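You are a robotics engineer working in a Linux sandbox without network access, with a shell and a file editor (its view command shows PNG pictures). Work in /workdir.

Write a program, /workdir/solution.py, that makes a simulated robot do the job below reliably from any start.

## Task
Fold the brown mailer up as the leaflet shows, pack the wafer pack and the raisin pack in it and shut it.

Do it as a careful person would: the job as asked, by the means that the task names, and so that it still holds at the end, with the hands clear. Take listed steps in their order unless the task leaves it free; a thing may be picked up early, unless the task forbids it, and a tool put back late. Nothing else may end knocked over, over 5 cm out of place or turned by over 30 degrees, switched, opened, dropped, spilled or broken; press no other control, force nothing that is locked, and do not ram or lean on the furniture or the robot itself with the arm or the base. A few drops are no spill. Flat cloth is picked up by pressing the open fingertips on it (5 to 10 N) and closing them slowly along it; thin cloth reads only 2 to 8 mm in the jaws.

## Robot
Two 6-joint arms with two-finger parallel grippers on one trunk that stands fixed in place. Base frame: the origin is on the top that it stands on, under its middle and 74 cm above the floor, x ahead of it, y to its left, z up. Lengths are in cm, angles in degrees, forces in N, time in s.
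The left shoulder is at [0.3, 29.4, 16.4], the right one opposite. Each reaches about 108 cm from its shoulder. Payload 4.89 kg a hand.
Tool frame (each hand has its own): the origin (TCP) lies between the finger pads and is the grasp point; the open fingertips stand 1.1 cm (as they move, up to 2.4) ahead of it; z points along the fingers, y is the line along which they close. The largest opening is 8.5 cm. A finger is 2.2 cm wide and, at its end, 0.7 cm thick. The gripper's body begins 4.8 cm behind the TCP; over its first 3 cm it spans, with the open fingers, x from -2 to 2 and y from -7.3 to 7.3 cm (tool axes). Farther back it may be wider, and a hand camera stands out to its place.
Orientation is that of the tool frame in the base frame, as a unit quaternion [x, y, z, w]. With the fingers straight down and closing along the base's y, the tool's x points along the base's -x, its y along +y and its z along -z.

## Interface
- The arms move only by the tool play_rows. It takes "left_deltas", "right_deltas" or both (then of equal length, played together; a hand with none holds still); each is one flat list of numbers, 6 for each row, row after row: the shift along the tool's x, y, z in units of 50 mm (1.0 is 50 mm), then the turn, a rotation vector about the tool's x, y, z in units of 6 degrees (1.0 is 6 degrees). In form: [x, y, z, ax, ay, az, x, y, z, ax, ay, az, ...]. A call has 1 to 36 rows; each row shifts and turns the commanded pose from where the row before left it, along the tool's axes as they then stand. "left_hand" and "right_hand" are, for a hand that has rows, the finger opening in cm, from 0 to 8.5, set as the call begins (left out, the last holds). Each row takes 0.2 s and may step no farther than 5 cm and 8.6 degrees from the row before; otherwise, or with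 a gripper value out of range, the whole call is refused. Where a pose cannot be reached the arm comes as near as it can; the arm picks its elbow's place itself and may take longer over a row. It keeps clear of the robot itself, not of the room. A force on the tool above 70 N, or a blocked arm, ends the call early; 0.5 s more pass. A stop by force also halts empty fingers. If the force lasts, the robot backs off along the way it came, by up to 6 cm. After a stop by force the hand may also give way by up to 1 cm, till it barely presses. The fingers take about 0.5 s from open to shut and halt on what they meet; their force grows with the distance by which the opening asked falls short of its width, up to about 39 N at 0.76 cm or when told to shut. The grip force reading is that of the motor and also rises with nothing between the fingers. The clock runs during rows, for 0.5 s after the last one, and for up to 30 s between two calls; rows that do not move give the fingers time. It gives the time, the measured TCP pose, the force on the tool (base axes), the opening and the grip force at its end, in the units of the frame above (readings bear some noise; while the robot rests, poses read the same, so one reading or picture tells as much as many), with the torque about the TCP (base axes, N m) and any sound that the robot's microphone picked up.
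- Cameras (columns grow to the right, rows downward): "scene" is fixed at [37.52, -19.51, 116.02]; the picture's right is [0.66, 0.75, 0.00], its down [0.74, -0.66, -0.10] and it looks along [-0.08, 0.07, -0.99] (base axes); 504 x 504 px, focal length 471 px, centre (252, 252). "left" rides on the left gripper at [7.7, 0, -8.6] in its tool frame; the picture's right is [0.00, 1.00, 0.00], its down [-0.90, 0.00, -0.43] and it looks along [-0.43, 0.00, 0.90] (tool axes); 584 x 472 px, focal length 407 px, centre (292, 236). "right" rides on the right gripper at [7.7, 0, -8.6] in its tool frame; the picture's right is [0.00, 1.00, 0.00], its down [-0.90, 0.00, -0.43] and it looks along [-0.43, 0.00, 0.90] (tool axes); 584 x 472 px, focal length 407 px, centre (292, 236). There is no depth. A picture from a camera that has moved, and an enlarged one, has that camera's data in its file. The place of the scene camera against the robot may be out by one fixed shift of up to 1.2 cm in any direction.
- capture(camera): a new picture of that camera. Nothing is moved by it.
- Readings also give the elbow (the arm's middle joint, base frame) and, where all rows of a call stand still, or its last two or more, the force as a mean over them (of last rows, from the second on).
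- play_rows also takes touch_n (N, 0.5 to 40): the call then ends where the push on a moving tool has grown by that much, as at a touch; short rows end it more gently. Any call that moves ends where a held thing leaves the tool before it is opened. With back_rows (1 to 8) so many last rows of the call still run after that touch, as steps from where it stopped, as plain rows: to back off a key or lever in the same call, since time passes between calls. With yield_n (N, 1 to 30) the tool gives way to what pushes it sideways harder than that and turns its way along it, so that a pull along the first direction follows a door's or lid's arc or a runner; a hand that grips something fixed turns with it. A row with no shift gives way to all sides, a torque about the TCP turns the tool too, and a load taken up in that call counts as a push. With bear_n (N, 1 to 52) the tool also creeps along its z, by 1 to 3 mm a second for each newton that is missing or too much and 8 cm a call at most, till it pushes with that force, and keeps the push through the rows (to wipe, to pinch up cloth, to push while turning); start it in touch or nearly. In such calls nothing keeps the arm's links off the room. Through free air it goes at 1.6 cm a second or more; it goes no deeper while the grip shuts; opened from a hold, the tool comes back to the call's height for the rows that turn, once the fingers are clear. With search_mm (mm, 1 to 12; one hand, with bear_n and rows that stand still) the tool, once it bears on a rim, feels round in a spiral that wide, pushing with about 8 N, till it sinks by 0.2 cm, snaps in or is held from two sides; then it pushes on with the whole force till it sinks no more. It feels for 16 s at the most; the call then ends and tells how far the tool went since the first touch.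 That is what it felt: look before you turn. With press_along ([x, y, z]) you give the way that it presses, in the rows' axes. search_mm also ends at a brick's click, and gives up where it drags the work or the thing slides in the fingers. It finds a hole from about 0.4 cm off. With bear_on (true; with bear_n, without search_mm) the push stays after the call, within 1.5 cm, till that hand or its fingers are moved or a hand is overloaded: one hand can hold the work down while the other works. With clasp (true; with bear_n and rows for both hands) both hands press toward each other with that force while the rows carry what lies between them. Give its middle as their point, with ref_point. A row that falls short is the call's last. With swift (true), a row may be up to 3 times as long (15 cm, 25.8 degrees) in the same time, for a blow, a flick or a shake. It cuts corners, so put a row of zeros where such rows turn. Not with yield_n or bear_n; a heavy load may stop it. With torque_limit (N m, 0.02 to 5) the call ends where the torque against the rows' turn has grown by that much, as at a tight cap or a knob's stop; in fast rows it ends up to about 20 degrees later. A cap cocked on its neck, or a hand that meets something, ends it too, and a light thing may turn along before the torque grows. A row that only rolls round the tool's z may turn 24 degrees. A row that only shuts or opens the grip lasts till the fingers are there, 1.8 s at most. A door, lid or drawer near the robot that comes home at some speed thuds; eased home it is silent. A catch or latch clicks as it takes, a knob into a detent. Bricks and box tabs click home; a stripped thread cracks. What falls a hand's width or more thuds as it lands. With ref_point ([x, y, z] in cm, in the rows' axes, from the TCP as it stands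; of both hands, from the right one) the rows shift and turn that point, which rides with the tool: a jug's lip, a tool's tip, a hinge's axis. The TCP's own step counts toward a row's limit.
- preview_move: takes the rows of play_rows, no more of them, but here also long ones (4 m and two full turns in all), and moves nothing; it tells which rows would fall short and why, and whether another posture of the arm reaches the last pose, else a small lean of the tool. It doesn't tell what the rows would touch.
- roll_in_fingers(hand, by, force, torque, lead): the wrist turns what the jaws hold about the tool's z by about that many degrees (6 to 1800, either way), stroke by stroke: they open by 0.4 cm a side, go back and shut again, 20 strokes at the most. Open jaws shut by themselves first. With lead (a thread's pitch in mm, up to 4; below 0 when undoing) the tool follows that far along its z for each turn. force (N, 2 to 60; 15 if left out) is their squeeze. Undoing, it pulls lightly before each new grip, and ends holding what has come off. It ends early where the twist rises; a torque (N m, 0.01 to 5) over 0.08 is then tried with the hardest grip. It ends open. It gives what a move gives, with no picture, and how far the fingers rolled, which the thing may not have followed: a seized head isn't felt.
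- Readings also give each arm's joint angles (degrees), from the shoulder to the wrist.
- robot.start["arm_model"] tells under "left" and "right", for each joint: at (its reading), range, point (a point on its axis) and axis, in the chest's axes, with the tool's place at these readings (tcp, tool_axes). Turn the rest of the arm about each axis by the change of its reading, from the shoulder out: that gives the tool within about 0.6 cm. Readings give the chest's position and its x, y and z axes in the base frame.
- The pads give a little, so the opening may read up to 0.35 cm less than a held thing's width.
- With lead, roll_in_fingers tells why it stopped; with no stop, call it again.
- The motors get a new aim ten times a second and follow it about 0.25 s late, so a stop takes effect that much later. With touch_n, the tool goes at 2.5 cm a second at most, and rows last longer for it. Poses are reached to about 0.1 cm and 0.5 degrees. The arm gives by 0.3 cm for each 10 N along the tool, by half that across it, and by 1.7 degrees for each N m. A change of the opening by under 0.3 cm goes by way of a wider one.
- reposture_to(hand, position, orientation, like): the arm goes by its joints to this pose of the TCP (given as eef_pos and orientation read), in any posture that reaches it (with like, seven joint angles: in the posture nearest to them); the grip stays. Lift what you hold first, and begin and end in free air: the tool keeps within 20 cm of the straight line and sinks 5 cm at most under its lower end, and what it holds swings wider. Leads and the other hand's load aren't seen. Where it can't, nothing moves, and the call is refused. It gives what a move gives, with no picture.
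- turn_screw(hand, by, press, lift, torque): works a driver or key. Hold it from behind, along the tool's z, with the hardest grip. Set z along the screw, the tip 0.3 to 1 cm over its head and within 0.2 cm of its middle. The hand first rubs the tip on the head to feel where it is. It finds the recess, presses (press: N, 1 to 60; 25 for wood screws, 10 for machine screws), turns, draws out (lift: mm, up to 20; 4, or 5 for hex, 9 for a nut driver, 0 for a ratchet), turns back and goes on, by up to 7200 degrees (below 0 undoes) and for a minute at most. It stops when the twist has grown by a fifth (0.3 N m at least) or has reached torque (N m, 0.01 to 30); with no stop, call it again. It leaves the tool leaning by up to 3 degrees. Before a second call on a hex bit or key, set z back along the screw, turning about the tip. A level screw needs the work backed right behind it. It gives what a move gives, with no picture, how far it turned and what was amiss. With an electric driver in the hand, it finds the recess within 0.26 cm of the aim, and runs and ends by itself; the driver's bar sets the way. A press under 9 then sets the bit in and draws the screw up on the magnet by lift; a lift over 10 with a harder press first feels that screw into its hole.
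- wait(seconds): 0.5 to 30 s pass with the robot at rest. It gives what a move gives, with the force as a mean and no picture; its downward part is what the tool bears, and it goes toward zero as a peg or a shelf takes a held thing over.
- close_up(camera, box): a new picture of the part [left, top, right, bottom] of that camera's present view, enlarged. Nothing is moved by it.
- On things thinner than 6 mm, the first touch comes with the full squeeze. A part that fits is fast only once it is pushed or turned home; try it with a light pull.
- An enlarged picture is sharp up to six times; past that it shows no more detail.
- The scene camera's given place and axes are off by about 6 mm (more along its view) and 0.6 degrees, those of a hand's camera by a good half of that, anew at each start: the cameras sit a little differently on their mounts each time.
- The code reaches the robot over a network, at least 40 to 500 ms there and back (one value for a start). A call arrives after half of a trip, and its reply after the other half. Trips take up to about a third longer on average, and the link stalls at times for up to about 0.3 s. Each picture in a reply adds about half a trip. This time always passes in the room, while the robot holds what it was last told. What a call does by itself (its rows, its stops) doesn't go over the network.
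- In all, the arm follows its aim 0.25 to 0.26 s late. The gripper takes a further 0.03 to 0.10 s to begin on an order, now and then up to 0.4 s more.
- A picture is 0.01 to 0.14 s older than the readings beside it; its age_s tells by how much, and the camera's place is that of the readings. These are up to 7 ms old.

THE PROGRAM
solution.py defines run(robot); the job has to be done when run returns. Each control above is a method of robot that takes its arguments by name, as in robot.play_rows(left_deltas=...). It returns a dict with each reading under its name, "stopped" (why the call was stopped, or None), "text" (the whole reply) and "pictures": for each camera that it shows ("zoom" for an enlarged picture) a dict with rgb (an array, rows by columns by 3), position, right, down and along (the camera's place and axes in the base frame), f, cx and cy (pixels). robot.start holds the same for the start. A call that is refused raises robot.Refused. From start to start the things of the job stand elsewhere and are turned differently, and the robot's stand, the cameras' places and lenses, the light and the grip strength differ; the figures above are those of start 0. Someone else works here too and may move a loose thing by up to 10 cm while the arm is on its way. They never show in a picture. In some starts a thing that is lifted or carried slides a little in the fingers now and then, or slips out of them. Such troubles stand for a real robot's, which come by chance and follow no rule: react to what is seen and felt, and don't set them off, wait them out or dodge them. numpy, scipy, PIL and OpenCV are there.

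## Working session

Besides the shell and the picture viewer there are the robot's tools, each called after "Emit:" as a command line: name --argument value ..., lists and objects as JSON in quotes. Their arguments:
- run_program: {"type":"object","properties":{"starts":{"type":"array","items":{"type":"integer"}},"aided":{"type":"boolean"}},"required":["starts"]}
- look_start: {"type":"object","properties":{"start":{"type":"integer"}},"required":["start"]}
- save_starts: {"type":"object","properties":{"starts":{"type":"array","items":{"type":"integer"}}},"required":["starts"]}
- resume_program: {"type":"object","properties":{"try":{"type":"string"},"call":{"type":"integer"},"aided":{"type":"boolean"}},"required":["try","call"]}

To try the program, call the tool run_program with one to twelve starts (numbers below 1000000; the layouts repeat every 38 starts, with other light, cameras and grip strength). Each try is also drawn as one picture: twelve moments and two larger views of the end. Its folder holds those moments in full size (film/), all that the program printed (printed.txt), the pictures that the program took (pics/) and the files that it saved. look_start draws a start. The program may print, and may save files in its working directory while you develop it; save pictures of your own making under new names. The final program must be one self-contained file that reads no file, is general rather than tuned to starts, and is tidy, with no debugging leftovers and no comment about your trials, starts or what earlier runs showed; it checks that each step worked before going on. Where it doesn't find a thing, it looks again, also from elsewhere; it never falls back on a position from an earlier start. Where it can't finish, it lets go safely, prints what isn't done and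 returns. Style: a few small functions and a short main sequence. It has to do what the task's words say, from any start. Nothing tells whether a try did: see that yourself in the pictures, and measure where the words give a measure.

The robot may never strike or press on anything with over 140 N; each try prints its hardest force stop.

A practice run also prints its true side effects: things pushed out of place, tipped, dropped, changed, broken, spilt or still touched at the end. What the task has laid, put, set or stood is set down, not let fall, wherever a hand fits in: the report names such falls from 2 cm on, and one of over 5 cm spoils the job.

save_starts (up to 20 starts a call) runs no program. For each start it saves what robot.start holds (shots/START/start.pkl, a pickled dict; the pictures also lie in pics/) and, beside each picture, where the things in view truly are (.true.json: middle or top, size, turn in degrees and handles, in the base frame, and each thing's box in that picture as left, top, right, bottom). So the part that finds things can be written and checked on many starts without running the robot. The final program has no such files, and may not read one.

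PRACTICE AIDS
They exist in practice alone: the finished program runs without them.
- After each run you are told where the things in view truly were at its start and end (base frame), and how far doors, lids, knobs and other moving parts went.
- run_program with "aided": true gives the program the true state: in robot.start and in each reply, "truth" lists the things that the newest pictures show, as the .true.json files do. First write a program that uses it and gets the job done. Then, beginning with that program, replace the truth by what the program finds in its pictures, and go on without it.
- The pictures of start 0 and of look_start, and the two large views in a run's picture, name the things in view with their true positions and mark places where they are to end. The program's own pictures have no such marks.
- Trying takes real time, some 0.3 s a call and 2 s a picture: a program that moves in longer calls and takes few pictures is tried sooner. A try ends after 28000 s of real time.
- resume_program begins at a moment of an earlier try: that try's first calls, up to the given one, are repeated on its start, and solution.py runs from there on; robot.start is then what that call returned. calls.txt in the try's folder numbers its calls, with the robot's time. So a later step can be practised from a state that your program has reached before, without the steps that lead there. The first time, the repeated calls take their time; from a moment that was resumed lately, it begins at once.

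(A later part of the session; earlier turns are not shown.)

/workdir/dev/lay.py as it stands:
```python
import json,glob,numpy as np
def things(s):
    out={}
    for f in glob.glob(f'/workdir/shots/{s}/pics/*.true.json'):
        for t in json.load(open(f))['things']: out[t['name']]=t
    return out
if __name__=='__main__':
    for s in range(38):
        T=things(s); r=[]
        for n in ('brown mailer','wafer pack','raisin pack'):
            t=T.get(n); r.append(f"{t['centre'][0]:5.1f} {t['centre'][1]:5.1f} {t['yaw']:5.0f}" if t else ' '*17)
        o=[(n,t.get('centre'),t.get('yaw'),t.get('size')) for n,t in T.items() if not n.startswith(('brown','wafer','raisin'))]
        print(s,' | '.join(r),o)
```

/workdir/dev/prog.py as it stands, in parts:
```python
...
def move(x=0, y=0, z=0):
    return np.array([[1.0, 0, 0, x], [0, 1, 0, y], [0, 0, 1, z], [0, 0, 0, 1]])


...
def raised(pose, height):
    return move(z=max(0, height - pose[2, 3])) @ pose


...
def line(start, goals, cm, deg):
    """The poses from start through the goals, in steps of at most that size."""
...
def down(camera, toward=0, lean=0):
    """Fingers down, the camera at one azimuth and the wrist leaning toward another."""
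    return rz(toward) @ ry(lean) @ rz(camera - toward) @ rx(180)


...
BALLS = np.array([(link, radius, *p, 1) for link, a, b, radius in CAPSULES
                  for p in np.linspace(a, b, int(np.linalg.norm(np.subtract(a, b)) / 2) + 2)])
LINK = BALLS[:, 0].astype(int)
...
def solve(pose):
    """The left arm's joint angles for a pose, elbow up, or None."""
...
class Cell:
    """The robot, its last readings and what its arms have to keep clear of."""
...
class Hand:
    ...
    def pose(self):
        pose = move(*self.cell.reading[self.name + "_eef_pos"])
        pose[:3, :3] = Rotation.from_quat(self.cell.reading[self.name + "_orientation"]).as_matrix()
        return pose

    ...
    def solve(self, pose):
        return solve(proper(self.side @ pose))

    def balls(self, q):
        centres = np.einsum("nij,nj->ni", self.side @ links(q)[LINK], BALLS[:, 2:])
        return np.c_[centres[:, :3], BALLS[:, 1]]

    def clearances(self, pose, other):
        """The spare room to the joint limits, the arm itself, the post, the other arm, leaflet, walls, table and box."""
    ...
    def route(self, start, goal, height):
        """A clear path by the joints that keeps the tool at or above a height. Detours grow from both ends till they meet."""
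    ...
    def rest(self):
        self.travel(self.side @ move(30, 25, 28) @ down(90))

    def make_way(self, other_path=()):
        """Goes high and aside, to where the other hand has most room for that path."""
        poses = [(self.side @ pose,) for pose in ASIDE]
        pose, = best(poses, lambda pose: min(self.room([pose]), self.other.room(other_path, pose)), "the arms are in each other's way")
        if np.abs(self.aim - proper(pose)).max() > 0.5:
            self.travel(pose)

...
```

```bash
cd /workdir && sed -n 830,1210p dev/prog.py
```

```text
        hold(hand.other, mailer, inv(mailer) @ pose)
        if attempt > 2 or (abs(fit(cell.look("scene"), shape, before) - before)[:3] < (1.2, 1.2, 3)).all():
            break
    else:
        raise Failure("the blank could not be brought within reach")
    drawn = flap.crease
    scoop(hand, flap)
    path = [pose @ inv(path[0]) @ flap.crease @ inv(drawn) @ path[0] for pose in path]
    hand.go(path[0], cm=1, deg=5)
    hand.other.make_way(path)
    hand.go(*path, cm=1.5, deg=4)
    hand.back_off(4, 4)
    return ways[hand][-1]


def fetch(cell):
    """Brings the blank beside the post, lid to the rear and front wall half raised.

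    Returns the hand on that side, the blank's frame, and whether it lay backwards; then its tuck flap is raised too.
    """
    mailer = find_blank(cell, blank_shape())
    # The table stands in a corner: the leaflet and a wall are beyond the lid, and the room is open at the blank's +X.
    (x, y, _), reach, backwards = unflat(mailer), placed(mailer, BLANK)[:, 0], int(mailer[0, 1] > 0)
    near = cell.hands[backwards]
    if backwards:
        cell.leaflet_feet = [max(34.5, reach.max() - 2)]
        cell.walls = np.array([[-99, -95], [max(60.5, x + 53), max(62, y + 60)]])
    else:
        cell.leaflet_feet = [min(-6.5, reach.min() + 1)]
        cell.walls = np.array([[min(-28, x - 53), min(-62, y - 60)], [99, 95]])
    packs = {name: find_pack(cell, name) for name in PACKS}
    if backwards:
        place = drag_blank(cell, blank_shape(), mailer, {hand: [hand.mirror(place) for place in HALF_TURN] for hand in cell.hands}, packs)
        mailer = find_blank(cell, blank_shape(flap=50), place)
    place = near.mirror(STATIONS[backwards][0])
    drag_blank(cell, blank_shape(flap=50 * backwards), mailer, dict.fromkeys(cell.hands, [place]), packs)
    mailer = find_blank(cell, blank_shape(50, 50 * backwards), place)
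    check((abs(unflat(mailer) - place) < (2, 2, 5)).all(), "the blank did not follow the hand")
    return near, near.facing(mailer), backwards


# ---------------------------------------------------------------- front and back wall

def pusher(crease, camera, lean, angle, radius=4.8):
    """Shut fingers against the outside of a wall that stands at that angle."""
    half = 1.1 if camera == 0 else 0.7
    x, z = HINGE + radius * polar(angle) + (0.15 + half * abs(polar(angle + lean)[1])) * polar(angle - 90)
    return crease @ tips((x, 0, z), down(camera, 0, lean))


def overbend(hand, crease, camera, leans, start):
    """Bends a wall so far past upright that it springs back to upright. crease() is its crease's frame."""
    def at(angle):
        return pusher(crease(), camera, np.interp(angle, (55, 100, 135), leans), angle)
    angle = top = 156
    hand.go(*[at(a) for a in (55, 70, 85, 100, 115, 130, 140) if a >= start], cm=1.2)
    for _ in range(5):
        hand.go(at(angle), cm=0.3, still=3)
        short = np.degrees((inv(crease()) @ (hand.pose - at(top)))[[0, 2], 3] @ polar(top - 90) / 4.8)
        if short < 1.4 or np.linalg.norm(hand.force) > 40:
            break
        angle += min(5, short + 1)
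    check(short < 6 and np.linalg.norm(hand.force) > 2, "a wall could not be bent over")
    hand.cell.wait(2)
    hand.go(*[at(a) for a in (145, 130, 115, 100, 85, 70)], cm=1.5)


def raise_back_wall(hand, mailer, flap_is_flat):
    """Lifts the lid by the tuck flap, and with it the back wall, then bends the wall over from behind."""
    hand.make_way()
    held = hold(hand.other, mailer, hold_pose(-3.5, -2.5, -90, 35))
    flap = Flap(held() @ flat(-3, 22.89, 90), 5.66, -1)
    if not flap_is_flat:
        hand.travel(flap.under(25), 5)
    if flap_is_flat or not take(hand, flap):
        scoop(hand, flap)

    def lifted(angle):
        return move(*mailer[:3, :3] @ (0, *17.24 * (polar(angle) - (1, 0)))) @ flap.pinch()

    def behind(y, z, lean):
        return held() @ tips((-5, y, z), down(90, 90, lean))
    hand.go(*map(lifted, (10, 20, 35, 55, 75, 88, 100, 108)), cm=1.5)
    hand.cell.wait(3)
    hand.go(*map(lifted, (88, 75, 65)), cm=2)
    check(hand.opening > 0.1, "the lid slipped from the jaws")
    hand.back_off(5)
    hand.cell.height = HIGH
    hand.travel(behind(26, 9, 12), 0, 26)
    hand.go(behind(24, 4.5, 12), behind(18, 4.5, 5), behind(10, 4.5, 0), cm=2)
    overbend(hand, lambda: held() @ flat(-5, 5.65, 90), 0, (0, 0, 30), 100)
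    hand.go(behind(19, 4.5, 0), behind(24, 9, 12), behind(24, 26, 12))
    return held()


def raise_front_wall(hand, mailer):
    held = hold(hand.other, mailer, hold_pose(-16.5, 0, 180, 20))
    hand.travel(pusher(held() @ flat(-2, -5.65, -90), 90, 0, 25, 7), 0)
    overbend(hand, lambda: held() @ flat(-2, -5.65, -90), 90, (2, 20, 20), 55)
    hand.go(move(z=10) @ hand.aim)
    return held()


# ---------------------------------------------------------------- ears and side walls

# The shut fingertips' x, y, z; the wrist's lean outward and to the front; the camera's azimuth.
BACK_EAR = [(14.7, 11.2, 1.8, 38, 25, 0), (12.9, 11.2, 1.5, 43, 25, 0), (13.0, 7.8, 1.5, 45, 9, 0), (13.3, 6.2, 1.7, 46, 8, 0),
            (13.1, 4.2, 1.9, 45, 18, -12), (12.0, 2.6, 2.1, 36, 26, -40), (10.4, 1.9, 2.2, 24, 26, -70),
            (8.8, 1.9, 2.2, 18, 25, -90), (7.3, 2.5, 2.2, 18, 23, -90), (6.4, 3.8, 2.2, 18, 22, -90)]
FRONT_EAR = [(10.3, -9.7, 1.3, 5, -2, -90), (11.2, -8.6, 1.3, 5, 1, -90), (12.8, -6.9, 1.3, 10, 5, -90),
             (13.3, -4.8, 1.4, 16, 6, -90), (12.4, -2.8, 1.6, 20, 4, -90), (10.2, -2.0, 2.4, 20, 0, -90),
             (9, -1.9, 3, 18, -2, -90), (7.5, -2.3, 3, 17, -4, -90), (6.6, -3.3, 3, 17, -6, -90)]
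# The outer and the inner wall's angles while they rise on one pad.
RISE = [(4, 65), (15, 85), (32, 102), (50, 120), (70, 140), (84, 154)]
# The inner fingertip's x and z and the wrist's lean while it rolls the inner wall down.
CURL = [(19.5, 13, 10), (19.3, 8.3, 10), (15.2, 8.6, 10), (10.6, 9.8, 15), (7.7, 8.6, 22), (6.9, 7.3, 25), (6.6, 5.8, 15), (7.0, 4.7, 5)]
FLOOR_HOLD = tips((-7.5, 0.5, 0.9), rx(24) @ ry(-3) @ down(90))
WALL_HOLD = tips((-9, 0.3, 2.2), down(90, -90, 30))


def fold_ears(hand, held):
    for keys, height in ((BACK_EAR, HIGH), (FRONT_EAR, 11)):
        path = [tips((x, y, z), rx(front) @ ry(out) @ down(camera)) for x, y, z, out, front, camera in keys]
        hand.travel(held() @ path[0], 0, height)
        for part in path[1:5], path[5:]:
            hand.go(*[held() @ pose for pose in part], cm=1.2)
        hand.cell.wait(2)
        hand.go(*[held() @ pose for pose in (path[-2], path[-3], path[-4], move(z=6) @ path[-4])], cm=1.5)


def roll_side(hand, held):
    """Raises the outer wall and rolls the inner wall over the ears. Returns held() moved to where the wall was felt."""
    flap = Flap(held() @ move(16.31, -0.2), 6.17, -1)
    drawn = flap.crease
    scoop(hand, flap)

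    def felt():
        return held() @ inv(drawn) @ flap.crease

    def wall(y=-0.7):
        return Flap(felt() @ move(y=y), 6.17, -1)
    hand.grip(5)
    hand.go(*[wall(-0.2).under(inner, HINGE + (9.33, 0) + 6.98 * polar(outer)) for outer, inner in RISE], cm=0.9)
    hand.cell.wait(1)
    hand.go(*[wall().at(point, 5) for point in ((9, 13), (14, 14.5), (21, 14))], cm=2)
    hand.go(*[wall().at((x, z), lean, 4.3, -1) for x, z, lean in CURL[:2]], opening=4.3)
    for part in CURL[2:4], CURL[4:]:
        hand.go(*[wall().at((x, z), lean, 4.3, -1) for x, z, lean in part], cm=0.8)
    for opening, z in (3.2, 4.2), (2.2, 3.9), (1.4, 3.7), (0, 3.6):
        hand.go(wall().at((9.05, z), 0, opening, 0), cm=0.3, opening=opening)
    check(0.7 < hand.opening < 1.5, "a side wall did not roll over its ears")
    return felt


def seat_tabs(hand, held):
    """Pushes the doubled wall down and pinches it by turns until its tabs click into the floor."""
    def at(z):
        return held() @ tips((9, 3, z), down(-90, -90, 36))
    hand.grip(2)
    hand.go(at(3.2), cm=0.8, deg=5)
    hand.clicks, pinch, z = 0, True, 2.4
    for _ in range(14):
        if pinch:
            hand.grip(0)
            hand.grip(1.05)
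        if hand.clicks >= 2:
            break
        hand.go(at(z), cm=0.2)
        pinch = hand.force[2] > 30 and hand.clicks < 2
        z -= 0.15 if pinch else 0.4
    hand.go(at(3.5), cm=0.5, opening=3)
    hand.go(at(3.5) @ move(z=-7))
    check(hand.clicks, "a side wall's tabs did not click home")


def fold_side(hand, held):
    fold_ears(hand, held)
    held = roll_side(hand, held)
    seat_tabs(hand, held)
    return held()


def take_over(hand, mailer):
    """This hand pinches the finished side wall at the mailer's +X, and the other one lets go."""
    pose = mailer @ FLIP_X @ WALL_HOLD
    hand.travel(pose @ move(z=-7), 4, LOW)
    hand.go(pose)
    hand.grip(0)
    check(0.7 < hand.opening < 1.3, "the jaws missed a side wall")
    if hand.other.opening > 0.2:
        hand.other.back_off(3)
    hand.other.rest()


def slide_box(hand, place, newtons=25):
    """The hand that pinches a side wall slides the box to the other hand's place for it, and holds it down."""
    mailer = hand.other.side @ flat(*place)
    if hand.force[2] > 8:
        hand.go(move(z=0.03 * hand.force[2]) @ hand.aim, cm=0.3, still=2)
    hand.aim = hand.pose
    hand.go(mailer @ WALL_HOLD, cm=2, deg=4)
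    check(hand.opening > 0.7, "the box slipped from the jaws")
    if newtons:
        hand.press(newtons)
    return hand.holding(mailer)


# ---------------------------------------------------------------- the lid

# The front fingertip, across the open lid and out of its plane, while a wing is folded.
WING = [(16, -3.2), (12.5, -3.2), (12.4, 2.3), (11.5, 4), (10.2, 4.6), (8.5, 4.6), (7, 4), (5.5, 2.5)]
BRACE = move(8.85, 0, 6.9) @ down(0, 0, 24) @ move(1.1) @ tips((0, 0, 0), np.eye(4), 8.5)


def lid(mailer, slope):
    """The frame of the lid, with its origin on the hinge, when it stands so far above level."""
    return mailer @ move(0, 5.65, HINGE[1]) @ rx(84) @ move(y=6.28) @ rx(96 - slope)


def fold_wing(hand, held):
    """Folds a wing flat onto the lid, from where it springs back to square."""
    frame = lid(held(), 114)

    def at(x, out, opening=5):
        return frame @ tips((x, 4.5, out - opening / 2), rz(112) @ rx(-90), opening)
    hand.travel(at(*WING[0]), 5)
    hand.go(*[at(*key) for key in WING[1:]], cm=1)
    for opening in 3, 1.5, 0.8:
        hand.go(at(5.3, opening / 2 + 0.15, opening), cm=0.5, opening=opening)
    hand.cell.wait(2)
    hand.go(*[at(*key) for key in (*WING[:4:-1], (13, 4))], cm=0.8, opening=5)


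def fold_tuck_flap(hand, held):
    """Pinches the flap from above and bends it past square, with the lid tipped back to keep the wrist high."""
    mailer = held()

    def at(angle, out=1.2):
        return lid(mailer, np.interp(angle, (65, 112), (112, 122))) @ move(4.5, 10.96) @ rx(angle) @ tips((0, out, 0), rx(90))
    hand.travel(at(0, 8), 8.5)
    hand.go(at(0))
    hand.grip(0)
    check(hand.opening > 0.1, "the jaws missed the tuck flap")
    hand.go(*map(at, (20, 40, 60, 80, 100, 112)), cm=1.5)
    hand.cell.wait(2)
    hand.go(*map(at, (100, 85, 65)), cm=1.5)
    hand.grip(3.4)
    hand.go(at(65, 7.5), move(z=8) @ at(65, 7.5))


def straddle(mailer, slope, lag):
    """One fingertip on the lid and one on the flap, bent past square; the tool lags behind the lid. Also gives the opening."""
    opening = 3.2 * polar(105)[1] / polar(lag)[0]
    corner = lid(mailer, slope) @ move(2, 11.11, -0.15)
    return corner @ tips((0, *3.2 * polar(105)), rx(90 - lag), opening, 1), opening


def swing_lid(hand, mailer, start):
    """The other hand braces a side wall's rim; this one swings the lid down with the flap held in, and presses it home."""
    def pressing(slope, steepness=90):
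        return lid(mailer, slope) @ tips((2, 7.2, -0.15), rx(90 + slope - steepness), 4.4, -1)

    def at(slope):
        return straddle(mailer, slope, np.interp(slope, (18, 35, 95), (45, 35, 5)))
    hand.make_way()
    hand.other.travel(move(z=0.5) @ mailer @ FLIP_X @ BRACE, 8.5)
    hand.other.press(30)
    pose, opening = at(start)
    hand.travel(pose @ move(z=-6), opening)
    hand.go(pose, cm=1)
    for slope in [slope for slope in (95, 75, 55, 35, 18) if slope < start - 9]:
        hand.go(at(slope + 9)[0], at(slope)[0], cm=1.2, opening=at(slope)[1])
    hand.go(pressing(14, 75), pressing(10), cm=0.7, deg=5)
    hand.go(pressing(-0.5), cm=0.4, still=5)
    hand.go(move(z=4) @ hand.aim, cm=0.8)
    hand.make_way()


def shut(hand, mailer):
    """Swings the lid down until it is seen to stay there."""
    mailer, slope = find_box(hand, mailer, [114])
    for _ in range(3):
        swing_lid(hand, hand.facing(mailer), max(slope, 28) + 2)
        mailer, slope = find_box(hand, mailer, [0, 30, 60])
        if slope < 15:
            return
    raise Failure("the lid does not stay down")


# ---------------------------------------------------------------- packing

def look_into(hand, mailer, name):
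    """The pack's place in the box's frame, or None where it isn't seen there."""
    seen = spot_pack(hand.cell.look(hand.name), name, 1.2)
    place = seen and (inv(mailer) @ seen[0])[:2, 3]
    return place if seen and (abs(place) < (7, 5)).all() else None


def put_in(cell, mailer, name, y, slid):
    """Brings the pack in over a side wall, sets it down at y and slides it back from there. Returns the hand."""
    def deliver(hand, grasp, span, way):
        over, spot = way[-1] @ grasp, move(*mailer[:2, 1] * (y + 4), -2.7) @ way[-1] @ grasp
        poses = [frame @ grasp for frame in way[:5]] + [move(z=6) @ way[4] @ grasp, move(z=6) @ over, move(z=8.5) @ spot]
        if carry(hand, span, poses, spot):
            hand.go(move(*mailer[:2, 1] * slid, 0.1) @ hand.aim, cm=0.5)
        hand.grip(span + 0.8)
        hand.go(raised(hand.aim, 10), raised(over, 12))
        return look_into(hand, mailer, name) is not None
    return move_pack(cell, name, lambda side: [(unflat(mailer)[2], *[(mailer @ move(x, -4))[:2, 3] for x in (20 * side, 0)])], deliver)


def push_back(hand, mailer):
    """Pushes the wafer pack to the back of the box, where the open jaws don't fit."""
    def at(y, z):
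        return mailer @ tips((0, y, z), down(-90, 90, 5))
    hand.travel(at(-3.7, 9), 0)
    hand.go(at(-3.7, 0.9), cm=2)
    hand.go(at(-0.7, 0.9), at(-2.5, 2), cm=0.7)
    hand.go(at(-3.7, 10))


def pack_box(cell, mailer):
    cell.box = np.c_[placed(mailer, np.array([(x, y, z) for x in (-5, 0, 5) for y, z in ((0, 2), (7, 10), (9, 16))])), [6] * 9]
    for hand in cell.hands:
        hand.make_way()
    cell.height = LOW
    push_back(put_in(cell, mailer, "wafer", 0, 0), mailer)
    put_in(cell, mailer, "raisin", -2.7, 0.9).make_way()
    cell.height = HIGH


# ---------------------------------------------------------------- the job

def fold_box(near, mailer, backwards):
    """Folds the walls, the sides and the lid's flaps; returns the box's frame."""
    far, (_, for_side, for_wing, for_packing) = near.other, STATIONS[backwards]
    mailer = raise_front_wall(near, raise_back_wall(near, mailer, not backwards)) @ FLIP_X
    held = hold(near, mailer, FLOOR_HOLD, opening=0)
    far.go(raised(far.aim, LOW))
    take_over(far, fold_side(far, held))
    fold_side(near, slide_box(far, for_side))
    near.rest()
    held = slide_box(far, for_wing)
    fold_wing(near, held)
    fold_tuck_flap(near, held)
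    take_over(near, held())
    fold_wing(far, slide_box(near, for_wing))
    far.make_way()
    slide_box(near, for_packing, 0)
    near.back_off(3)
    return flat(*far.mirror(for_packing))


def let_go(cell):
    """Sets down what a hand still carries, opens both hands and draws them back."""
    for hand in cell.hands:
        with contextlib.suppress(Failure, cell.robot.Refused):
            hand.aim = hand.pose
            if hand.opening > 3 and cell.reading[hand.name + "_finger_force"] > 10:
                hand.go(move(z=2 - hand.aim[2, 3]) @ hand.aim, cm=0.5, touch_n=3)
            hand.back_off(min(hand.opening + 2, 8.5), 5)
            hand.make_way()


def run(robot):
    cell = Cell(robot)
    undone = ["folding the mailer", "packing it", "shutting it"]
    try:
        near, mailer, backwards = fetch(cell)
        mailer = fold_box(near, mailer, backwards)
        undone.pop(0)
        pack_box(cell, mailer)
        undone.pop(0)
        shut(near, mailer)
        near.make_way()
    except (Failure, robot.Refused) as trouble:
        let_go(cell)
        print(f"Not done: {', '.join(undone)} ({trouble})")
```

```bash
cd /workdir && cat dev/sol.sh && cat dev/trace_dev.py && cat /tmp/rp.py && sed -n 30,70p runs/087_start72/log.txt | cut -c1-420
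```

```text
# usage: sol.sh [try call]
if [ -n "$1" ]; then R="('$1',$2)"; else R=None; fi
cat > /workdir/solution.py <<F
import sys; sys.path.insert(0,'/workdir/dev')
import trace_dev
def run(robot): trace_dev.traced(robot,trace_dev.prog.run,$R)
F
"""logging proxy for practice runs"""
import sys,traceback,re,pickle,numpy as np
sys.path.insert(0,'/workdir/dev')
import prog
SKIP=('run','play','go','fold_box','<lambda>','<listcomp>','<genexpr>','wait','look')
def where():
    st=[f.name for f in traceback.extract_stack() if f.filename.endswith('prog.py')]
    return [n for n in st if n not in SKIP]
f=lambda v,d=1:','.join(f'{x:.{d}f}' for x in v)
def notes(r):
    t=r.get('text','')
    keep=[l.strip() for l in t.split('\n') if l.strip() and not re.match(r'\s*(time_s|left_|right_|chest|truth|picture|stops so far|left joints|right joints|hardest press)',l)]
    return ' | '.join(keep)
class Proxy:
    def __init__(s,robot,resume=None,shots=()):
        s.old=pickle.load(open(f'/workdir/runs/{resume[0]}/replies.pkl','rb'))[:resume[1]+1] if resume else [('start',{},robot.start)]
        s.versions=[v for v in (pickle.load(open(f'/workdir/runs/{resume[0]}/versions.pkl','rb')) if resume else []) if v[0]<resume[1]]+[(len(s.old)-1,open('/workdir/dev/prog.py').read())]; s.cells=[]
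        s.rec=s.old[:1]; s.r=robot; s.start=s.old[0][2]; s.Refused=robot.Refused; s.n=0; s.log=open('log.txt','w'); s.ang={}; s.pos={}; s.top=None; s.acc={}; s.shots=shots; s.t=0
    def swap(s):
        for n,src in s.versions:
            if n==s.n:
                keep={k:getattr(prog,k) for k in ('Failure','Cell','Hand','Flap')}
                exec(compile(src,'/workdir/dev/prog.py','exec'),vars(prog))
                for k,c in keep.items():
                    for a,v in vars(getattr(prog,k)).items():
                        if not a.startswith('__') or a=='__init__': setattr(c,a,v)
                    setattr(prog,k,c)
                instrument(s)
    def say(s,*a): print(*a,file=s.log,flush=True)
    def __getattr__(s,name):
        def call(**k):
            w=where(); top='>'.join(w[:2]) if w and w[0] in('fetch','fold_side','pack_box','shut') else (w or [''])[0]
            if top!=s.top:
                s.flush(); s.top=top; s.first=s.n+1
            if s.n+1<len(s.old):
                n0,k0,r=s.old[s.n+1]
                if n0!=name or set(k0)!=set(k) or any(np.shape(k0[a])!=np.shape(k[a]) or (k0[a]!=k[a] if isinstance(k[a],str) else np.abs(np.subtract(k0[a],k[a],dtype=float)).max()>0.02) for a in k): print('DIVERGED at',s.n+1,w); raise SystemExit
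            else: r=getattr(s.r,name)(**k)
            s.rec.append((name,k,dict(r)))
            s.n+=1; s.t=r.get('time_s',s.t)
            ch=[]
            for t in r.get('truth') or []:
                n=t['name']
                if 'now' in t:
                    a=''.join(x[0] for x in n.split()[2:]) if n.split()[-1]!='lid' else 'lid'
                    if abs(t['now']-s.ang.get(a,0))>1.5: s.ang[a]=t['now']; ch.append(f"{a}={t['now']:.0f}"); s.acc[a]=ch[-1]
                elif 'centre' in t and 'yaw' in t and len(n.split())==2:
                    v=np.r_[t['centre'],t['yaw']]; a={'brown':'M','wafer':'W','raisin':'R'}.get(n.split()[0],'Leaf')
                    if a not in s.pos or (abs(v-s.pos[a])>(0.15,0.15,0.15,0.9)).any():
                        s.pos[a]=v; ch.append(f"{a}({f(v[:3])},{v[3]:.0f}"+(f" tilt{t['tilt']}" if t.get('tilt') else '')+')'); s.acc[a]=ch[-1]
            hs=[h for h in('left','right') if h+'_deltas' in k]
            d=' '.join(f"{h[0]}:{f(r[h+'_eef_pos'])} F{f(r[h+'_contact_force'],0)} o{r[h+'_opening']}" for h in hs)
            x=notes(r) if name=='play_rows' else ''
            x=re.sub(r'stopped in row (\d+) \(\w+ hand\): the force on the tool changed.*',r'touch \1',x); x=re.sub(r'stopped in row (\d+) \(\w+ hand\): the held thing left.*',r'left-tool \1',x)
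            if x and not re.fullmatch(r'(heard: [click, ]*)?( \| )?((touch|left-tool) \d+)?',x) and s.n+1>len(s.old): print('   !',s.n,w[-2:],x[:260])
            s.say(s.n,'>'.join(w[-2:]),name if name!='play_rows' else '',k.get('camera',''),d,'|',*ch,('!! '+x[:230]) if x else '')
            s.swap()
            return r
        return call
    def flush(s):
        if s.top is not None and s.n+1>=len(s.old): print(f'[{s.first}-{s.n}] {s.t:.0f}s',s.top,*s.acc.values())
        s.acc={}
def watch(P,*names):
    def wrapf(n,fn):
        def g(*a,**k):
            r=fn(*a,**k); v=r[0] if isinstance(r,tuple) and len(r)==2 and isinstance(r[0],np.ndarray) else r
            P.say('    =',n,f(prog.unflat(v),2) if isinstance(v,np.ndarray) and v.shape==(4,4) else f([np.nan if x is None else x for x in v],2) if isinstance(v,(np.ndarray,tuple)) else v,r[1] if v is not r else ''); return r
        return g
    for n in names: setattr(prog,n,wrapf(n,getattr(prog,n)))
def instrument(P):
    watch(P,'fit','find_box','find_blank','spot_pack','search_blank','look_into','land','bear_on_edge')
    lg=prog.let_go
    def let_go(cell):
        e=sys.exc_info()[1]; print('FAILED at call',P.n,repr(e),'@','>'.join(f'{x.name}:{x.lineno}' for x in traceback.extract_tb(e.__traceback__)[1:])); lg(cell)
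    prog.let_go=let_go
def traced(robot,fn,resume=None):
    P=Proxy(robot,resume); P.swap()
    try: prog.run(P)
    except Exception as e:
        print('FAILED',repr(e),'@','>'.join(f'{x.name}:{x.lineno}' for x in traceback.extract_tb(e.__traceback__)[1:]))
    P.flush(); pickle.dump(P.rec,open('replies.pkl','wb')); pickle.dump(P.versions,open('versions.pkl','wb'))
import sys,pickle; sys.path.insert(0,'/workdir/dev')
from prog import *
run,a,b=sys.argv[1],int(sys.argv[2]),int(sys.argv[3])
rec=pickle.load(open(f'/workdir/runs/{run}/replies.pkl','rb'))
class R: start=rec[0][2]
cell=Cell(R)
M=flat(*map(float,sys.argv[4].split(',')))
np.set_printoptions(precision=1,suppress=True,linewidth=200)
# lid surface points
L=lid(M,110); pts=placed(L,np.array([(x,y,0) for x in np.linspace(-13.6,13.6,15) for y in np.linspace(0,11,8)]+[(x,y,0) for x in np.linspace(-8,8,9) for y in np.linspace(11,16.6,4)]))
pts=np.c_[pts,np.zeros(len(pts))]
for n in range(a,b+1):
    name,k,r=rec[n]
    if name!='play_rows': continue
    h='left' if 'left_deltas' in k else 'right'; hand=cell.hands[h=='right']
    m=n-1
    while h+'_eef_pos' not in rec[m][2]: m-=1
    cell.reading=rec[m][2]; P=hand.pose
    print('call',n,h)
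    for row in np.reshape(k[h+'_deltas'],(-1,6)):
        D=move(*row[:3]*5); D[:3,:3]=Rotation.from_rotvec(row[3:]*6,degrees=True).as_matrix(); P=P@D
        q=hand.solve(P); B=hand.balls(q)
        print(P[:3,3],P[:3,2],q,[round(gap(B[LINK==l],pts),1) for l in (1,2,3,5)])
23 make_way>travel   r:33.9,-35.9,36.1 F-1,-0,-0 o8.52 | 
24 make_way>travel   r:33.9,-35.9,36.1 F0,-0,-0 o8.52 | 
25 make_way>travel   r:34.0,-36.1,36.0 F-1,0,0 o8.52 | 
26 view>travel   l:23.2,4.3,33.1 F0,0,0 o8.52 | 
27 view>travel   l:23.4,4.0,33.0 F-0,0,0 o8.52 | 
28 find_pack>view capture left  | 
    = spot_pack 23.00,12.86,11.90 True
29 fetch>drag_blank capture scene  | 
    = fit 17.59,-12.72,111.32,-2.59 
30 move_pack>find_pack capture scene  | 
    = spot_pack 23.39,11.27,4.49 False
31 view>travel   l:23.4,4.2,33.0 F1,1,0 o8.52 | 
32 view>travel   l:23.4,4.3,33.0 F0,1,0 o8.52 | 
33 find_pack>view capture left  | 
    = spot_pack 23.00,12.85,12.03 True
34 pick>travel   l:19.6,12.1,14.0 F-0,-0,0 o8.52 | 
35 pick>travel   l:19.6,12.2,13.5 F-0,-1,-0 o8.52 | 
36 move_pack>pick capture left  | 
    = spot_pack 23.34,13.26,12.32 True
37 move_pack>pick   l:22.0,13.0,5.7 F0,-0,0 o8.52 | 
38 move_pack>pick   l:22.8,13.3,2.8 F-0,-0,-1 o8.52 | 
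39 pick>grip   l:22.8,13.3,2.8 F0,-0,-0 o4.21 | R(22.9,13.3,0.9,12) 
40 lay>carry   l:28.4,45.4,6.0 F-0,0,0 o4.21 | R(28.3,45.4,4.1,150) 
41 lay>carry   l:28.4,45.4,3.9 F-0,-1,1 o4.21 | R(28.4,45.4,2.0,150) 
42 lay>carry   l:28.4,45.3,2.8 F-1,0,1 o4.21 | R(28.3,45.3,0.9,150) !! touch 6
43 back_off>grip   l:28.4,45.3,2.8 F0,0,0 o8.49 | 
44 lay>back_off   l:29.9,44.3,9.8 F-1,-0,-0 o8.49 | 
45 make_way>travel   l:33.7,36.0,36.0 F-0,1,0 o8.49 | 
46 make_way>travel   l:34.0,36.0,35.9 F0,-0,0 o8.49 | 
47 hold>travel   r:17.8,-12.5,14.0 F0,0,-0 o8.52 | 
48 hold>travel   r:17.9,-12.2,2.3 F1,0,-0 o8.52 | 
49 hold>press   r:17.8,-12.3,1.8 F1,-0,1 o8.52 | 
50 hold>press   r:17.8,-12.3,1.8 F-0,-0,-0 o8.52 | !! right hand out of reach, approached as far as the arm can: row 1 (row 1: the arm would meet the robot's body; short by 0.0 cm and 0.0 degrees)
51 back_off>grip   l:34.0,36.0,36.0 F0,0,0 o8.49 | !! stopped in row 3 (right hand): the arm was blocked (hand on something outside); the commanded pose is now the measured one
52 back_off>grip   r:17.9,-12.2,1.7 F-0,0,6 o8.52 | !! stopped in row 1 (right hand): the arm was blocked (hand on something outside); the commanded pose is now the measured one
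```

```bash
cd /workdir && cat dev/mock.py && cat dev/allmock.sh && nproc
```

```text
"""kinematic dry run: python dev/mock.py starts..."""
import sys,pickle,time,copy,traceback,json,os; sys.path.insert(0,'/workdir/dev')
import prog
from prog import *
from lay import things
EXTRA=json.load(open('/workdir/dev/extra.json')) if os.path.exists('/workdir/dev/extra.json') else {}
LIDM=float(os.environ.get('LIDM',1.5))
def where():
    st=[f.name for f in traceback.extract_stack() if f.filename.endswith('prog.py')]
    return '>'.join([n for n in st if n not in('run','play','go','fold_box','fold_side','<lambda>')][-3:])
def lidpts(wings,slope=112):
    pts=[(x,y,0) for x in np.linspace(-8.3,8.3,9) for y in np.linspace(0,11,6)]
    pts+=[(x,y,0) for x in np.linspace(-8,8,9) for y in np.linspace(11,16.6,4)] if len(wings)==2 else []
    pts+=[(sg*x,y-11.93,0) for sg in wings for x,y in HALF_BLANK[13:20]+[(13.65,18.4),(11,21.2)]]
    return placed(lid(np.eye(4),slope),np.array(pts))
class Robot:
    class Refused(Exception): pass
    def __init__(s,n):
        s.start=pickle.load(open(f'/workdir/shots/{n}/start.pkl','rb')); s.r={k:v for k,v in s.start.items() if k!='pictures'}; s.t=0; s.calls=0; s.low={}
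        T=things(n); s.P={k:flat(*T[k+' pack']['centre'][:2],T[k+' pack']['yaw']) if k+' pack' in T else flat(*EXTRA.get(f'{n}{k}',(18,36*(1 if (k=='raisin')==(T['brown mailer']['yaw']>0) else -1),30))) for k in PACKS}
        s.M=flat(*T['brown mailer']['centre'][:2],T['brown mailer']['yaw']); s.leaf=T.get('mailer leaflet'); s.q={}; s.log=[]; s.ext=[0,0]; s.lidmin={}
    def wait(s,seconds): s.t+=seconds+0.3; return s.r
    def play_rows(s,**k):
        h='left' if 'left_deltas' in k else 'right'; hand=s.cell.hands[h=='right']; R=np.reshape(k[h+'_deltas'],(-1,6)); P=hand.pose; s.t+=0.2*len(R)+0.8; s.calls+=1
        assert len(R)<=36 and np.linalg.norm(R[:,:3],axis=1).max()<=1 and np.linalg.norm(R[:,3:],axis=1).max()<=8.6/6
        oth=hand.other.balls(hand.other.joints); w=where(); feet=s.cell.leaflet_feet; q0=hand.joints
        for r in R:
            D=move(*r[:3]*5); D[:3,:3]=Rotation.from_rotvec(r[3:]*6,degrees=True).as_matrix(); P=P@D
            c=hand.clearances(P,oth); q=hand.solve(P)
            if q is None: print('UNREACHABLE',w); raise SystemExit
            if abs(q-q0).max()>100: c[0]=-50
            q0=q; B=hand.balls(q); s.ext=[min(s.ext[0],(B[:,0]-B[:,3]).min()),max(s.ext[1],(B[:,0]+B[:,3]).max())]
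            if s.leaf:
                B=hand.balls(q); L=placed(inv(flat(*s.leaf['centre'][:2],s.leaf['yaw'])),B[:,:3]); c[4]=(np.max([(0.5*L[:,2]-(L[:,1]+9.65))/1.12,L[:,2]-26.5,abs(L[:,0])-21],axis=0)-B[:,3]).min()
            c=np.r_[c,9]
            if getattr(s,'lid',None) is not None:
                if 'slide_box' in w and 'press' not in w: s.F=P@inv(proper(s.F0@WALL_HOLD))@s.F0
                pts=placed(s.F,lidpts(s.lid)); c[-1]=gap(hand.balls(q)[LINK<5],np.c_[pts,np.zeros(len(pts))])-LIDM-0.6; s.lidmin[(w.split('>')[0],h[0])]=min(s.lidmin.get((w.split('>')[0],h[0]),99),c[-1]+LIDM+0.6)
            for i,n in enumerate('lim self post other leaf wall table box low lid'.split()):
                if n=='low': continue
                if c[i]<-0.6 and s.calls>6 and not (w.startswith(('raise_back','raise_front')) and n=='leaf' and c[i]>-1.2): s.low[(w,h[0],n)]=min(s.low.get((w,h[0],n),9),c[i])
        s.r=dict(s.r,text='click, click',stopped=None); s.r[h+'_eef_pos']=P[:3,3]; s.r[h+'_orientation']=Rotation.from_matrix(P[:3,:3]).as_quat(); s.r[h+'_contact_force']=[0,0,0]
        if h+'_hand' in k: s.r[h+'_opening']=k[h+'_hand']+(0.7 if 'pick' in w else 0) or (0 if 'hold>travel' in w else 0.9)
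        return s.r
def dry(n,verbose=False):
    R=Robot(n); saved=dict(vars(prog)); init=Cell.__init__; look=Cell.look
    def ini(s,r): init(s,r); R.cell=s
    Cell.__init__=ini; Cell.look=lambda s,c:{'cam':c}
    def chk(ok,t):
        if not ok and any(w in t for w in('reach','way','view')): raise Failure(t)
    prog.check=chk; prog.search_blank=lambda p:unflat(R.M); prog.fit=lambda p,s,pl:np.r_[unflat(R.M),0]; prog.match=lambda *a:(1,1)
    prog.spot_pack=lambda p,name,z=0:(R.P[name],True)
    def scoop(hand,flap,height=14):
        hand.travel(flap.at((flap.length+0.5,1.2)),5,height); hand.go(flap.at((flap.length-0.7,0))); hand.go(flap.at(flap.length*polar(68))); hand.go(flap.under(25)); R.t+=14; prog.take(hand,flap)
    prog.scoop=scoop
    def drag(*a,**k):
        p=saved['drag_blank'](*a,**k); R.M=flat(*p); return p
    prog.drag_blank=drag
    def pack(cell,m): R.M=m; saved['pack_box'](cell,m)
    prog.pack_box=pack
    def after(name,fn):
        def g(*a,**k):
            r=saved[name](*a,**k); fn(r,*a); return r
        setattr(prog,name,g)
    def setlid(r,hand,*a): R.F=hand.facing(r); R.lid=[1,-1]
    after('raise_back_wall',setlid)
    def slide_box(hand,place,newtons=25):
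        R.F0=R.F=hand.other.facing(R.F); return saved['slide_box'](hand,place,newtons)
    prog.slide_box=slide_box
    def wing(r,hand,held): R.F=held(); R.lid=[-1] if len(R.lid)==2 else []
    after('fold_wing',wing)
    def tk(hand,mailer):
        if len(R.lid)==1: R.F=R.F@FLIP_X; R.lid=[1]
        saved['take_over'](hand,mailer)
    prog.take_over=tk
    def sw(*a): R.lid=None; saved['swing_lid'](*a)
    prog.swing_lid=sw
    def lg(cell): raise
    prog.let_go=lg
    def plan(near,mailer,places):
        r=saved['plan_drag'](near,mailer,places)
        if r: F=inv(near.facing(mailer)); t=F@r[1]@[0,0,1.1,1]; R.log.append(f"DRAG{near.name[0]}({t[0]:.0f},{t[1]:.0f})@{(F@r[2].crease)[0,3]:.0f}/{np.degrees(np.arcsin(-r[3][0][2,2])):.0f}")
        return r
    prog.plan_drag=plan
    def nudge(cell,m):
        saved['nudge'](cell,m); spot=m@move(y=14 if m[0,1]>0 else -2); way=np.array([18 if m[0,1]>0 else 26,np.clip(spot[1,3],-12,12)])-spot[:2,3]; R.M=move(*0.9*way)@R.M; R.log.append('nudge')
    prog.nudge=nudge
    def pick(name,pack,hand,grasp,span,way):
        r=saved['pick'](name,pack,hand,grasp,span,way)
        if r[0]: R.P[name]=move(z=-3)@way[-1]
        y=abs(way[-1][1,3]); R.log.append(f"{name[0]}{'P' if y>40 else 'H' if y>20 else 'B'}:{hand.name[0]}{np.degrees(np.arccos(-grasp[2,2])):.0f}"+(f"t{wrap(unflat(grasp@ry(0)@rz(90))[2],90):.0f}" if abs(grasp[0,1]*grasp[1,1])>0.01 else '')+('' if r[0] else '!')); return r
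    prog.pick=pick
    t=time.time()
    try: prog.run(R); end='ok'
    except Failure as e: end='FAIL '+str(e)+' @'+'>'.join(f.name for f in traceback.extract_tb(e.__traceback__)[2:])
    vars(prog).update(saved); Cell.__init__=init; Cell.look=look
    print(n,end,f'x{R.ext[0]:.0f}..{R.ext[1]:.0f}',f'{R.t:.0f}s {R.calls} calls cpu {time.time()-t:.0f}',' '.join(R.log),'|',' '.join(f'{w}:{h}:{k}={v:.1f}' for (w,h,k),v in R.low.items()),flush=True)
if __name__=='__main__':
    for n in sys.argv[1:]: dry(int(n))
cd /workdir; n=$#; h=$(( (n+1)/2 ))
(timeout 560 python dev/mock.py ${@:1:$h} > /tmp/m1.txt 2>&1 & timeout 560 python dev/mock.py ${@:$h+1} > /tmp/m2.txt 2>&1; wait); cat /tmp/m1.txt /tmp/m2.txt | sed 's/raise_back_wall>overbend:l:other=-2.0//'
2
```

```bash
cd /workdir && cat > /tmp/cl.py <<'E'
import sys,pickle; sys.path.insert(0,'/workdir/dev')
from prog import *
np.set_printoptions(precision=1,suppress=True,linewidth=200)
run=sys.argv[1]
rec=pickle.load(open(f'/workdir/runs/{run}/replies.pkl','rb'))
class R: start=rec[0][2]
cell=Cell(R)
for n in map(int,sys.argv[2:]):
    name,k,r=rec[n]; cell.reading=r
    print(n,name,{a:(v if not isinstance(v,list) else len(v)) for a,v in k.items()})
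    print('  ',[l for l in r['text'].split('\n') if 'reach' in l or 'stopp' in l or 'joint' in l or 'elbow' in l])
    for h in cell.hands:
        print('  ',h.name,h.pose[:3,3],h.pose[:3,2],h.joints,h.clearances(h.pose,h.other.balls(h.other.joints)))
E
python /tmp/cl.py 087_start72 47 48 49 50 51 52; grep -l "meet the robot" runs/*/log.txt runs/*/printed.txt 2>/dev/null | head -30
```

```text
47 play_rows {'right_deltas': 78, 'right_hand': 8.5}
   ['left_joint angles: [-16.0, -33.0, 0.0, 111.1, 78.3, 89.8, -106.0]', 'left_elbow: [-16.19, 35.04, 52.32]', 'right_joint angles: [25.1, -33.6, 0.0, 146.8, 114.9, 69.9, -84.7]', 'right_elbow: [-15.58, -51.32, 51.75]', "right joints allow a turn about the tool's z of: [260.0, -90.0]"]
   left [34.  36.  35.9] [ 0. -0. -1.] [ -16.   -33.   111.1   78.2   89.8 -106. ] [50.9 19.7 15.2 27.6 13.8  7.  53.1 98.  97. ]
   right [ 17.8 -12.5  14. ] [-0.1  0.3 -0.9] [ 25.1 -33.6 146.8 114.9  69.9 -84.7] [15.2  7.1 13.1 27.6 17.6  0.9 29.3 98.  97. ]
48 play_rows {'right_deltas': 18}
   ['left_joint angles: [-16.0, -33.0, 0.0, 111.1, 78.3, 89.8, -106.0]', 'left_elbow: [-16.09, 35.07, 52.07]', 'right_joint angles: [25.9, -10.1, 0.0, 158.6, 150.3, 70.4, -84.3]', 'right_elbow: [-0.86, -44.55, 58.1]', "right joints allow a turn about the tool's z of: [260.0, -90.0]"]
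   left [34.  36.  35.9] [ 0. -0. -1.] [ -16.   -33.1  111.2   78.4   89.8 -106. ] [50.8 19.7 15.2 28.2 13.8  6.9 53.1 98.  97. ]
   right [ 17.9 -12.2   2.3] [-0.1  0.3 -0.9] [ 26.  -10.1 158.6 150.5  70.4 -84.2] [ 3.4  0.1 12.3 28.2 12.5 13.7 17.8 98.  97. ]
49 play_rows {'right_deltas': 36}
   ['left_joint angles: [-16.0, -33.0, 0.0, 111.1, 78.3, 89.8, -106.0]', 'left_elbow: [-15.78, 35.18, 51.98]', 'right_joint angles: [26.0, -8.6, 0.0, 159.3, 152.6, 70.3, -84.1]', 'right_elbow: [-0.05, -44.2, 58.32]', "right joints allow a turn about the tool's z of: [0.0, -90.0]"]
   left [34.  36.  35.9] [ 0. -0. -1.] [ -16.   -33.   111.1   78.2   89.8 -106. ] [50.9 19.7 15.2 28.3 13.8  7.  53.1 98.  97. ]
   right [ 17.8 -12.3   1.8] [-0.1  0.3 -0.9] [ 25.9  -8.6 159.3 152.6  70.3 -84.2] [ 2.7 -0.3 12.3 28.3 12.4 14.1 17.2 98.  97. ]
50 play_rows {'right_deltas': 30, 'bear_n': 40, 'bear_on': True, 'press_along': 3}
   ['left_joint angles: [-16.0, -33.0, 0.0, 111.1, 78.3, 89.8, -106.0]', 'left_elbow: [-15.78, 35.18, 51.98]', 'right_joint angles: [26.0, -8.6, 0.0, 159.3, 152.6, 70.3, -84.1]', 'right_elbow: [-0.05, -44.2, 58.32]', "right hand out of reach, approached as far as the arm can: row 1 (row 1: the arm would meet the robot's body; short by 0.0 cm and 0.0 degrees)", "right joints allow a turn about the tool's z of: [0.0, -90.0]"]
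   left [34.  36.  35.9] [ 0. -0. -1.] [ -16.   -33.   111.1   78.2   89.8 -106. ] [50.9 19.7 15.2 28.3 13.8  7.  53.1 98.  97. ]
   right [ 17.8 -12.3   1.8] [-0.1  0.3 -0.9] [ 25.9  -8.6 159.3 152.6  70.3 -84.2] [ 2.7 -0.3 12.3 28.3 12.4 14.1 17.2 98.  97. ]
51 play_rows {'left_deltas': 18, 'left_hand': 8.5}
   ['left_joint angles: [-16.0, -33.0, 0.0, 111.1, 78.3, 89.8, -106.0]', 'left_elbow: [-15.78, 35.18, 51.98]', 'right_joint angles: [26.1, -7.8, 0.0, 159.3, 153.4, 70.4, -84.1]', 'right_elbow: [0.76, -43.97, 58.21]', "left joints allow a turn about the tool's z of: [70.0, -280.0]", 'stopped in row 3 (right hand): the arm was blocked (hand on something outside); the commanded pose is now the measured one']
   left [34. 36. 36.] [ 0. -0. -1.] [ -16.   -33.   111.1   78.2   89.8 -106. ] [50.9 19.8 15.2 28.3 13.8  7.  53.1 98.  97. ]
   right [ 17.9 -12.3   1.6] [-0.1  0.3 -0.9] [ 26.   -7.8 159.3 153.3  70.4 -84.2] [ 2.7 -0.3 12.3 28.3 12.3 14.4 17.  98.  97. ]
52 play_rows {'right_deltas': 18, 'right_hand': 8.5}
   ['left_joint angles: [-16.0, -33.0, 0.0, 111.1, 78.3, 89.8, -106.0]', 'left_elbow: [-15.78, 35.18, 51.98]', 'right_joint angles: [26.0, -8.0, 0.0, 159.2, 153.2, 70.4, -84.1]', 'right_elbow: [0.43, -44.01, 58.6]', "right joints allow a turn about the tool's z of: [260.0, -90.0]", 'stopped in row 1 (right hand): the arm was blocked (hand on something outside); the commanded pose is now the measured one']
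   left [34.  36.  35.9] [ 0. -0. -1.] [ -16.   -33.   111.1   78.2   89.8 -106. ] [50.9 19.7 15.2 28.3 13.8  7.  53.1 98.  97. ]
   right [ 17.9 -12.2   1.7] [-0.1  0.3 -0.9] [ 26.1  -7.9 159.3 153.4  70.4 -84.1] [ 2.7 -0.3 12.3 28.3 12.3 14.4 17.1 98.  97. ]
runs/087_start72/log.txt
runs/020_start1/printed.txt
runs/024_start33/printed.txt
runs/033_start1/printed.txt
runs/034_start1/printed.txt
runs/035_start1/printed.txt
runs/036_start1/printed.txt
runs/050_start1/printed.txt
runs/065_start5/printed.txt
runs/066_start5/printed.txt
runs/087_start72/printed.txt
```

```bash
cd /workdir && ls dev && grep -h "meet the robot" runs/*/printed.txt runs/*/log.txt | cut -c1-250 | head -30
```

```text
__pycache__
allmock.sh
body.py
exp.py
fold.py
geo.py
lay.py
lib.py
main.py
mock.py
plan.py
prog.py
prog_076.py
prog_086.py
replay.py
seq.py
sheet.py
sol.sh
top.py
trace_dev.py
left hand would fall short: row 19, 20, 21, 22, 23 (row 19: the arm would meet the robot's body; short by 0.5 cm and 0.0 degrees; no clear posture reaches the last pose from here)
left hand would fall short: row 12, 13, 14, 15, 16, 17, 18, 19, 20, 21, 22, 23, 24, 25, 26, 27, 28, 29, 30 (row 12: the arm would meet the robot's body; short by 0.4 cm and 0.0 degrees; no clear posture reaches the last pose from here; it does with t
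   ! left hand out of reach, approached as far as the arm can: row 1 (row 1: the arm would meet the robot's body; short by 0.0 cm and 0.0 degrees)
   ! left hand out of reach, approached as far as the arm can: row 1 (row 1: the arm would meet the robot's body; short by 0.5 cm and 3.0 degrees)
   ! left hand out of reach, approached as far as the arm can: row 3 (row 3: the arm would meet the robot's body; short by 0.8 cm and 1.0 degrees)
   ! left hand out of reach, approached as far as the arm can: row 2 (row 2: the arm would meet the robot's body; short by 0.7 cm and 2.0 degrees)
   ! right hand out of reach, approached as far as the arm can: row 3 (row 3: the arm would meet the robot's body; short by 0.5 cm and 0.0 degrees)
   ! right hand out of reach, approached as far as the arm can: row 1 (row 1: the arm would meet the robot's body; short by 0.0 cm and 0.0 degrees)
{'stopped': None, 'text': "left hand would fall short: row 4, 5, 6, 7, 8, 9 (row 4: the arm would meet the robot's body; short by 0.6 cm and 0.0 degrees; another posture of the arm reaches the last pose)", 'left hand would fall short': "row 4, 5, 6, 
   ! left hand out of reach, approached as far as the arm can: row 11 (row 11: the arm would meet the robot's body; short by 3.9 cm and 1.0 degrees)
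   ! right hand out of reach, approached as far as the arm can: row 14 (row 14: the arm would meet the robot's body; short by 3.5 cm and 0.0 degrees)
(14.9, 11.2, 7) 45 0 0 q3 160 palm-foot:5.7 w2-u1:3.6 right hand would fall short: row 1 (row 1: the arm would meet the robot's body; short by 0.7 cm and 1.0 degrees; another posture of the arm reaches th
(14.9, 11.2, 3.5) 45 0 0 q3 161 palm-foot:5.4 w2-u1:3.1 right hand would fall short: row 1 (row 1: the arm would meet the robot's body; short by 1.8 cm and 1.0 degrees; another posture of the arm reaches th
(14.9, 11.2, 3.5) 45 10 0 q3 159 palm-foot:6.4 w2-u1:4.0 right hand would fall short: row 1 (row 1: the arm would meet the robot's body; short by 0.5 cm and 1.0 degrees; another posture of the arm reaches th
(14.9, 11.2, 7) 45 0 0 q3 161 palm-foot:7.5 w2-u1:2.7 right hand would fall short: row 1 (row 1: the arm would meet the robot's body; short by 1.6 cm and 2.0 degrees; no clear posture reaches the last pos
(14.9, 11.2, 3.5) 45 0 0 q3 163 palm-foot:7.1 w2-u1:1.9 right hand would fall short: row 1 (row 1: the arm would meet the robot's body; short by 3.3 cm and 3.0 degrees; another posture of the arm reaches th
(14.9, 11.2, 3.5) 45 10 0 q3 160 palm-foot:8.1 w2-u2:3.4 right hand would fall short: row 1 (row 1: the arm would meet the robot's body; short by 1.5 cm and 2.0 degrees; another posture of the arm reaches th
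(14.9, 11.2, 1.5) 40 0 0 q3 160 palm-foot:6.9 w2-u1:3.5 right hand would fall short: row 1 (row 1: the arm would meet the robot's body; short by 1.7 cm and 2.0 degrees; another posture of the arm reaches th
   ! 50 ['hold', 'press'] right hand out of reach, approached as far as the arm can: row 1 (row 1: the arm would meet the robot's body; short by 0.0 cm and 0.0 degrees)
50 hold>press   r:17.8,-12.3,1.8 F-0,-0,-0 o8.52 | !! right hand out of reach, approached as far as the arm can: row 1 (row 1: the arm would meet the robot's body; short by 0.0 cm and 0.0 degrees)
```

```bash
cd /workdir && cat > solution.py <<'E'
import sys,pickle; sys.path.insert(0,'/workdir/dev')
from prog import *
def run(robot):
    cell=Cell(robot); hand=cell.hands[0]; rnd=np.random.default_rng(1)
    hand.other.make_way(); hand.rest()
    oth=hand.other.balls(hand.other.joints); out=[]
    while len(out)<260:
        P=move(rnd.uniform(2,26),rnd.uniform(5,32),rnd.uniform(1,10))@down(rnd.uniform(-180,180),rnd.uniform(-180,180),rnd.uniform(0,45))
        c=hand.clearances(P,oth)
        if not(-1.2<c[1]<1.5 and c[0]>0 and c[2]>1 and c[6]>0): continue
        try: path=[hand.aim]+hand.route(hand.aim,raised(P,25),25)
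        except Failure: continue
        path=path[:1]+path[1::2]+[raised(P,25)]+line(raised(P,25),[P],8,30)
        if len(path)>36: continue
        rows=np.ravel([np.r_[s/5,r/6] for s,r in map(step,path,path[1:])])
        try: t=robot.preview_move(left_deltas=rows.tolist())['text']
        except robot.Refused as e: continue
        q=hand.solve(P); A=hand.balls(q); D=np.linalg.norm(A[LINK>=3][:,None,:3]-A[LINK<=1][None,:,:3],axis=2)-A[LINK>=3][:,None,3]-A[LINK<=1][None,:,3]
        i,j=np.unravel_index(D.argmin(),D.shape)
        out.append((P,c,len(path)-1,t,BALLS[LINK>=3][i],BALLS[LINK<=1][j],q))
    pickle.dump(out,open('cal.pkl','wb'))
E
```

```text
(no output)
```

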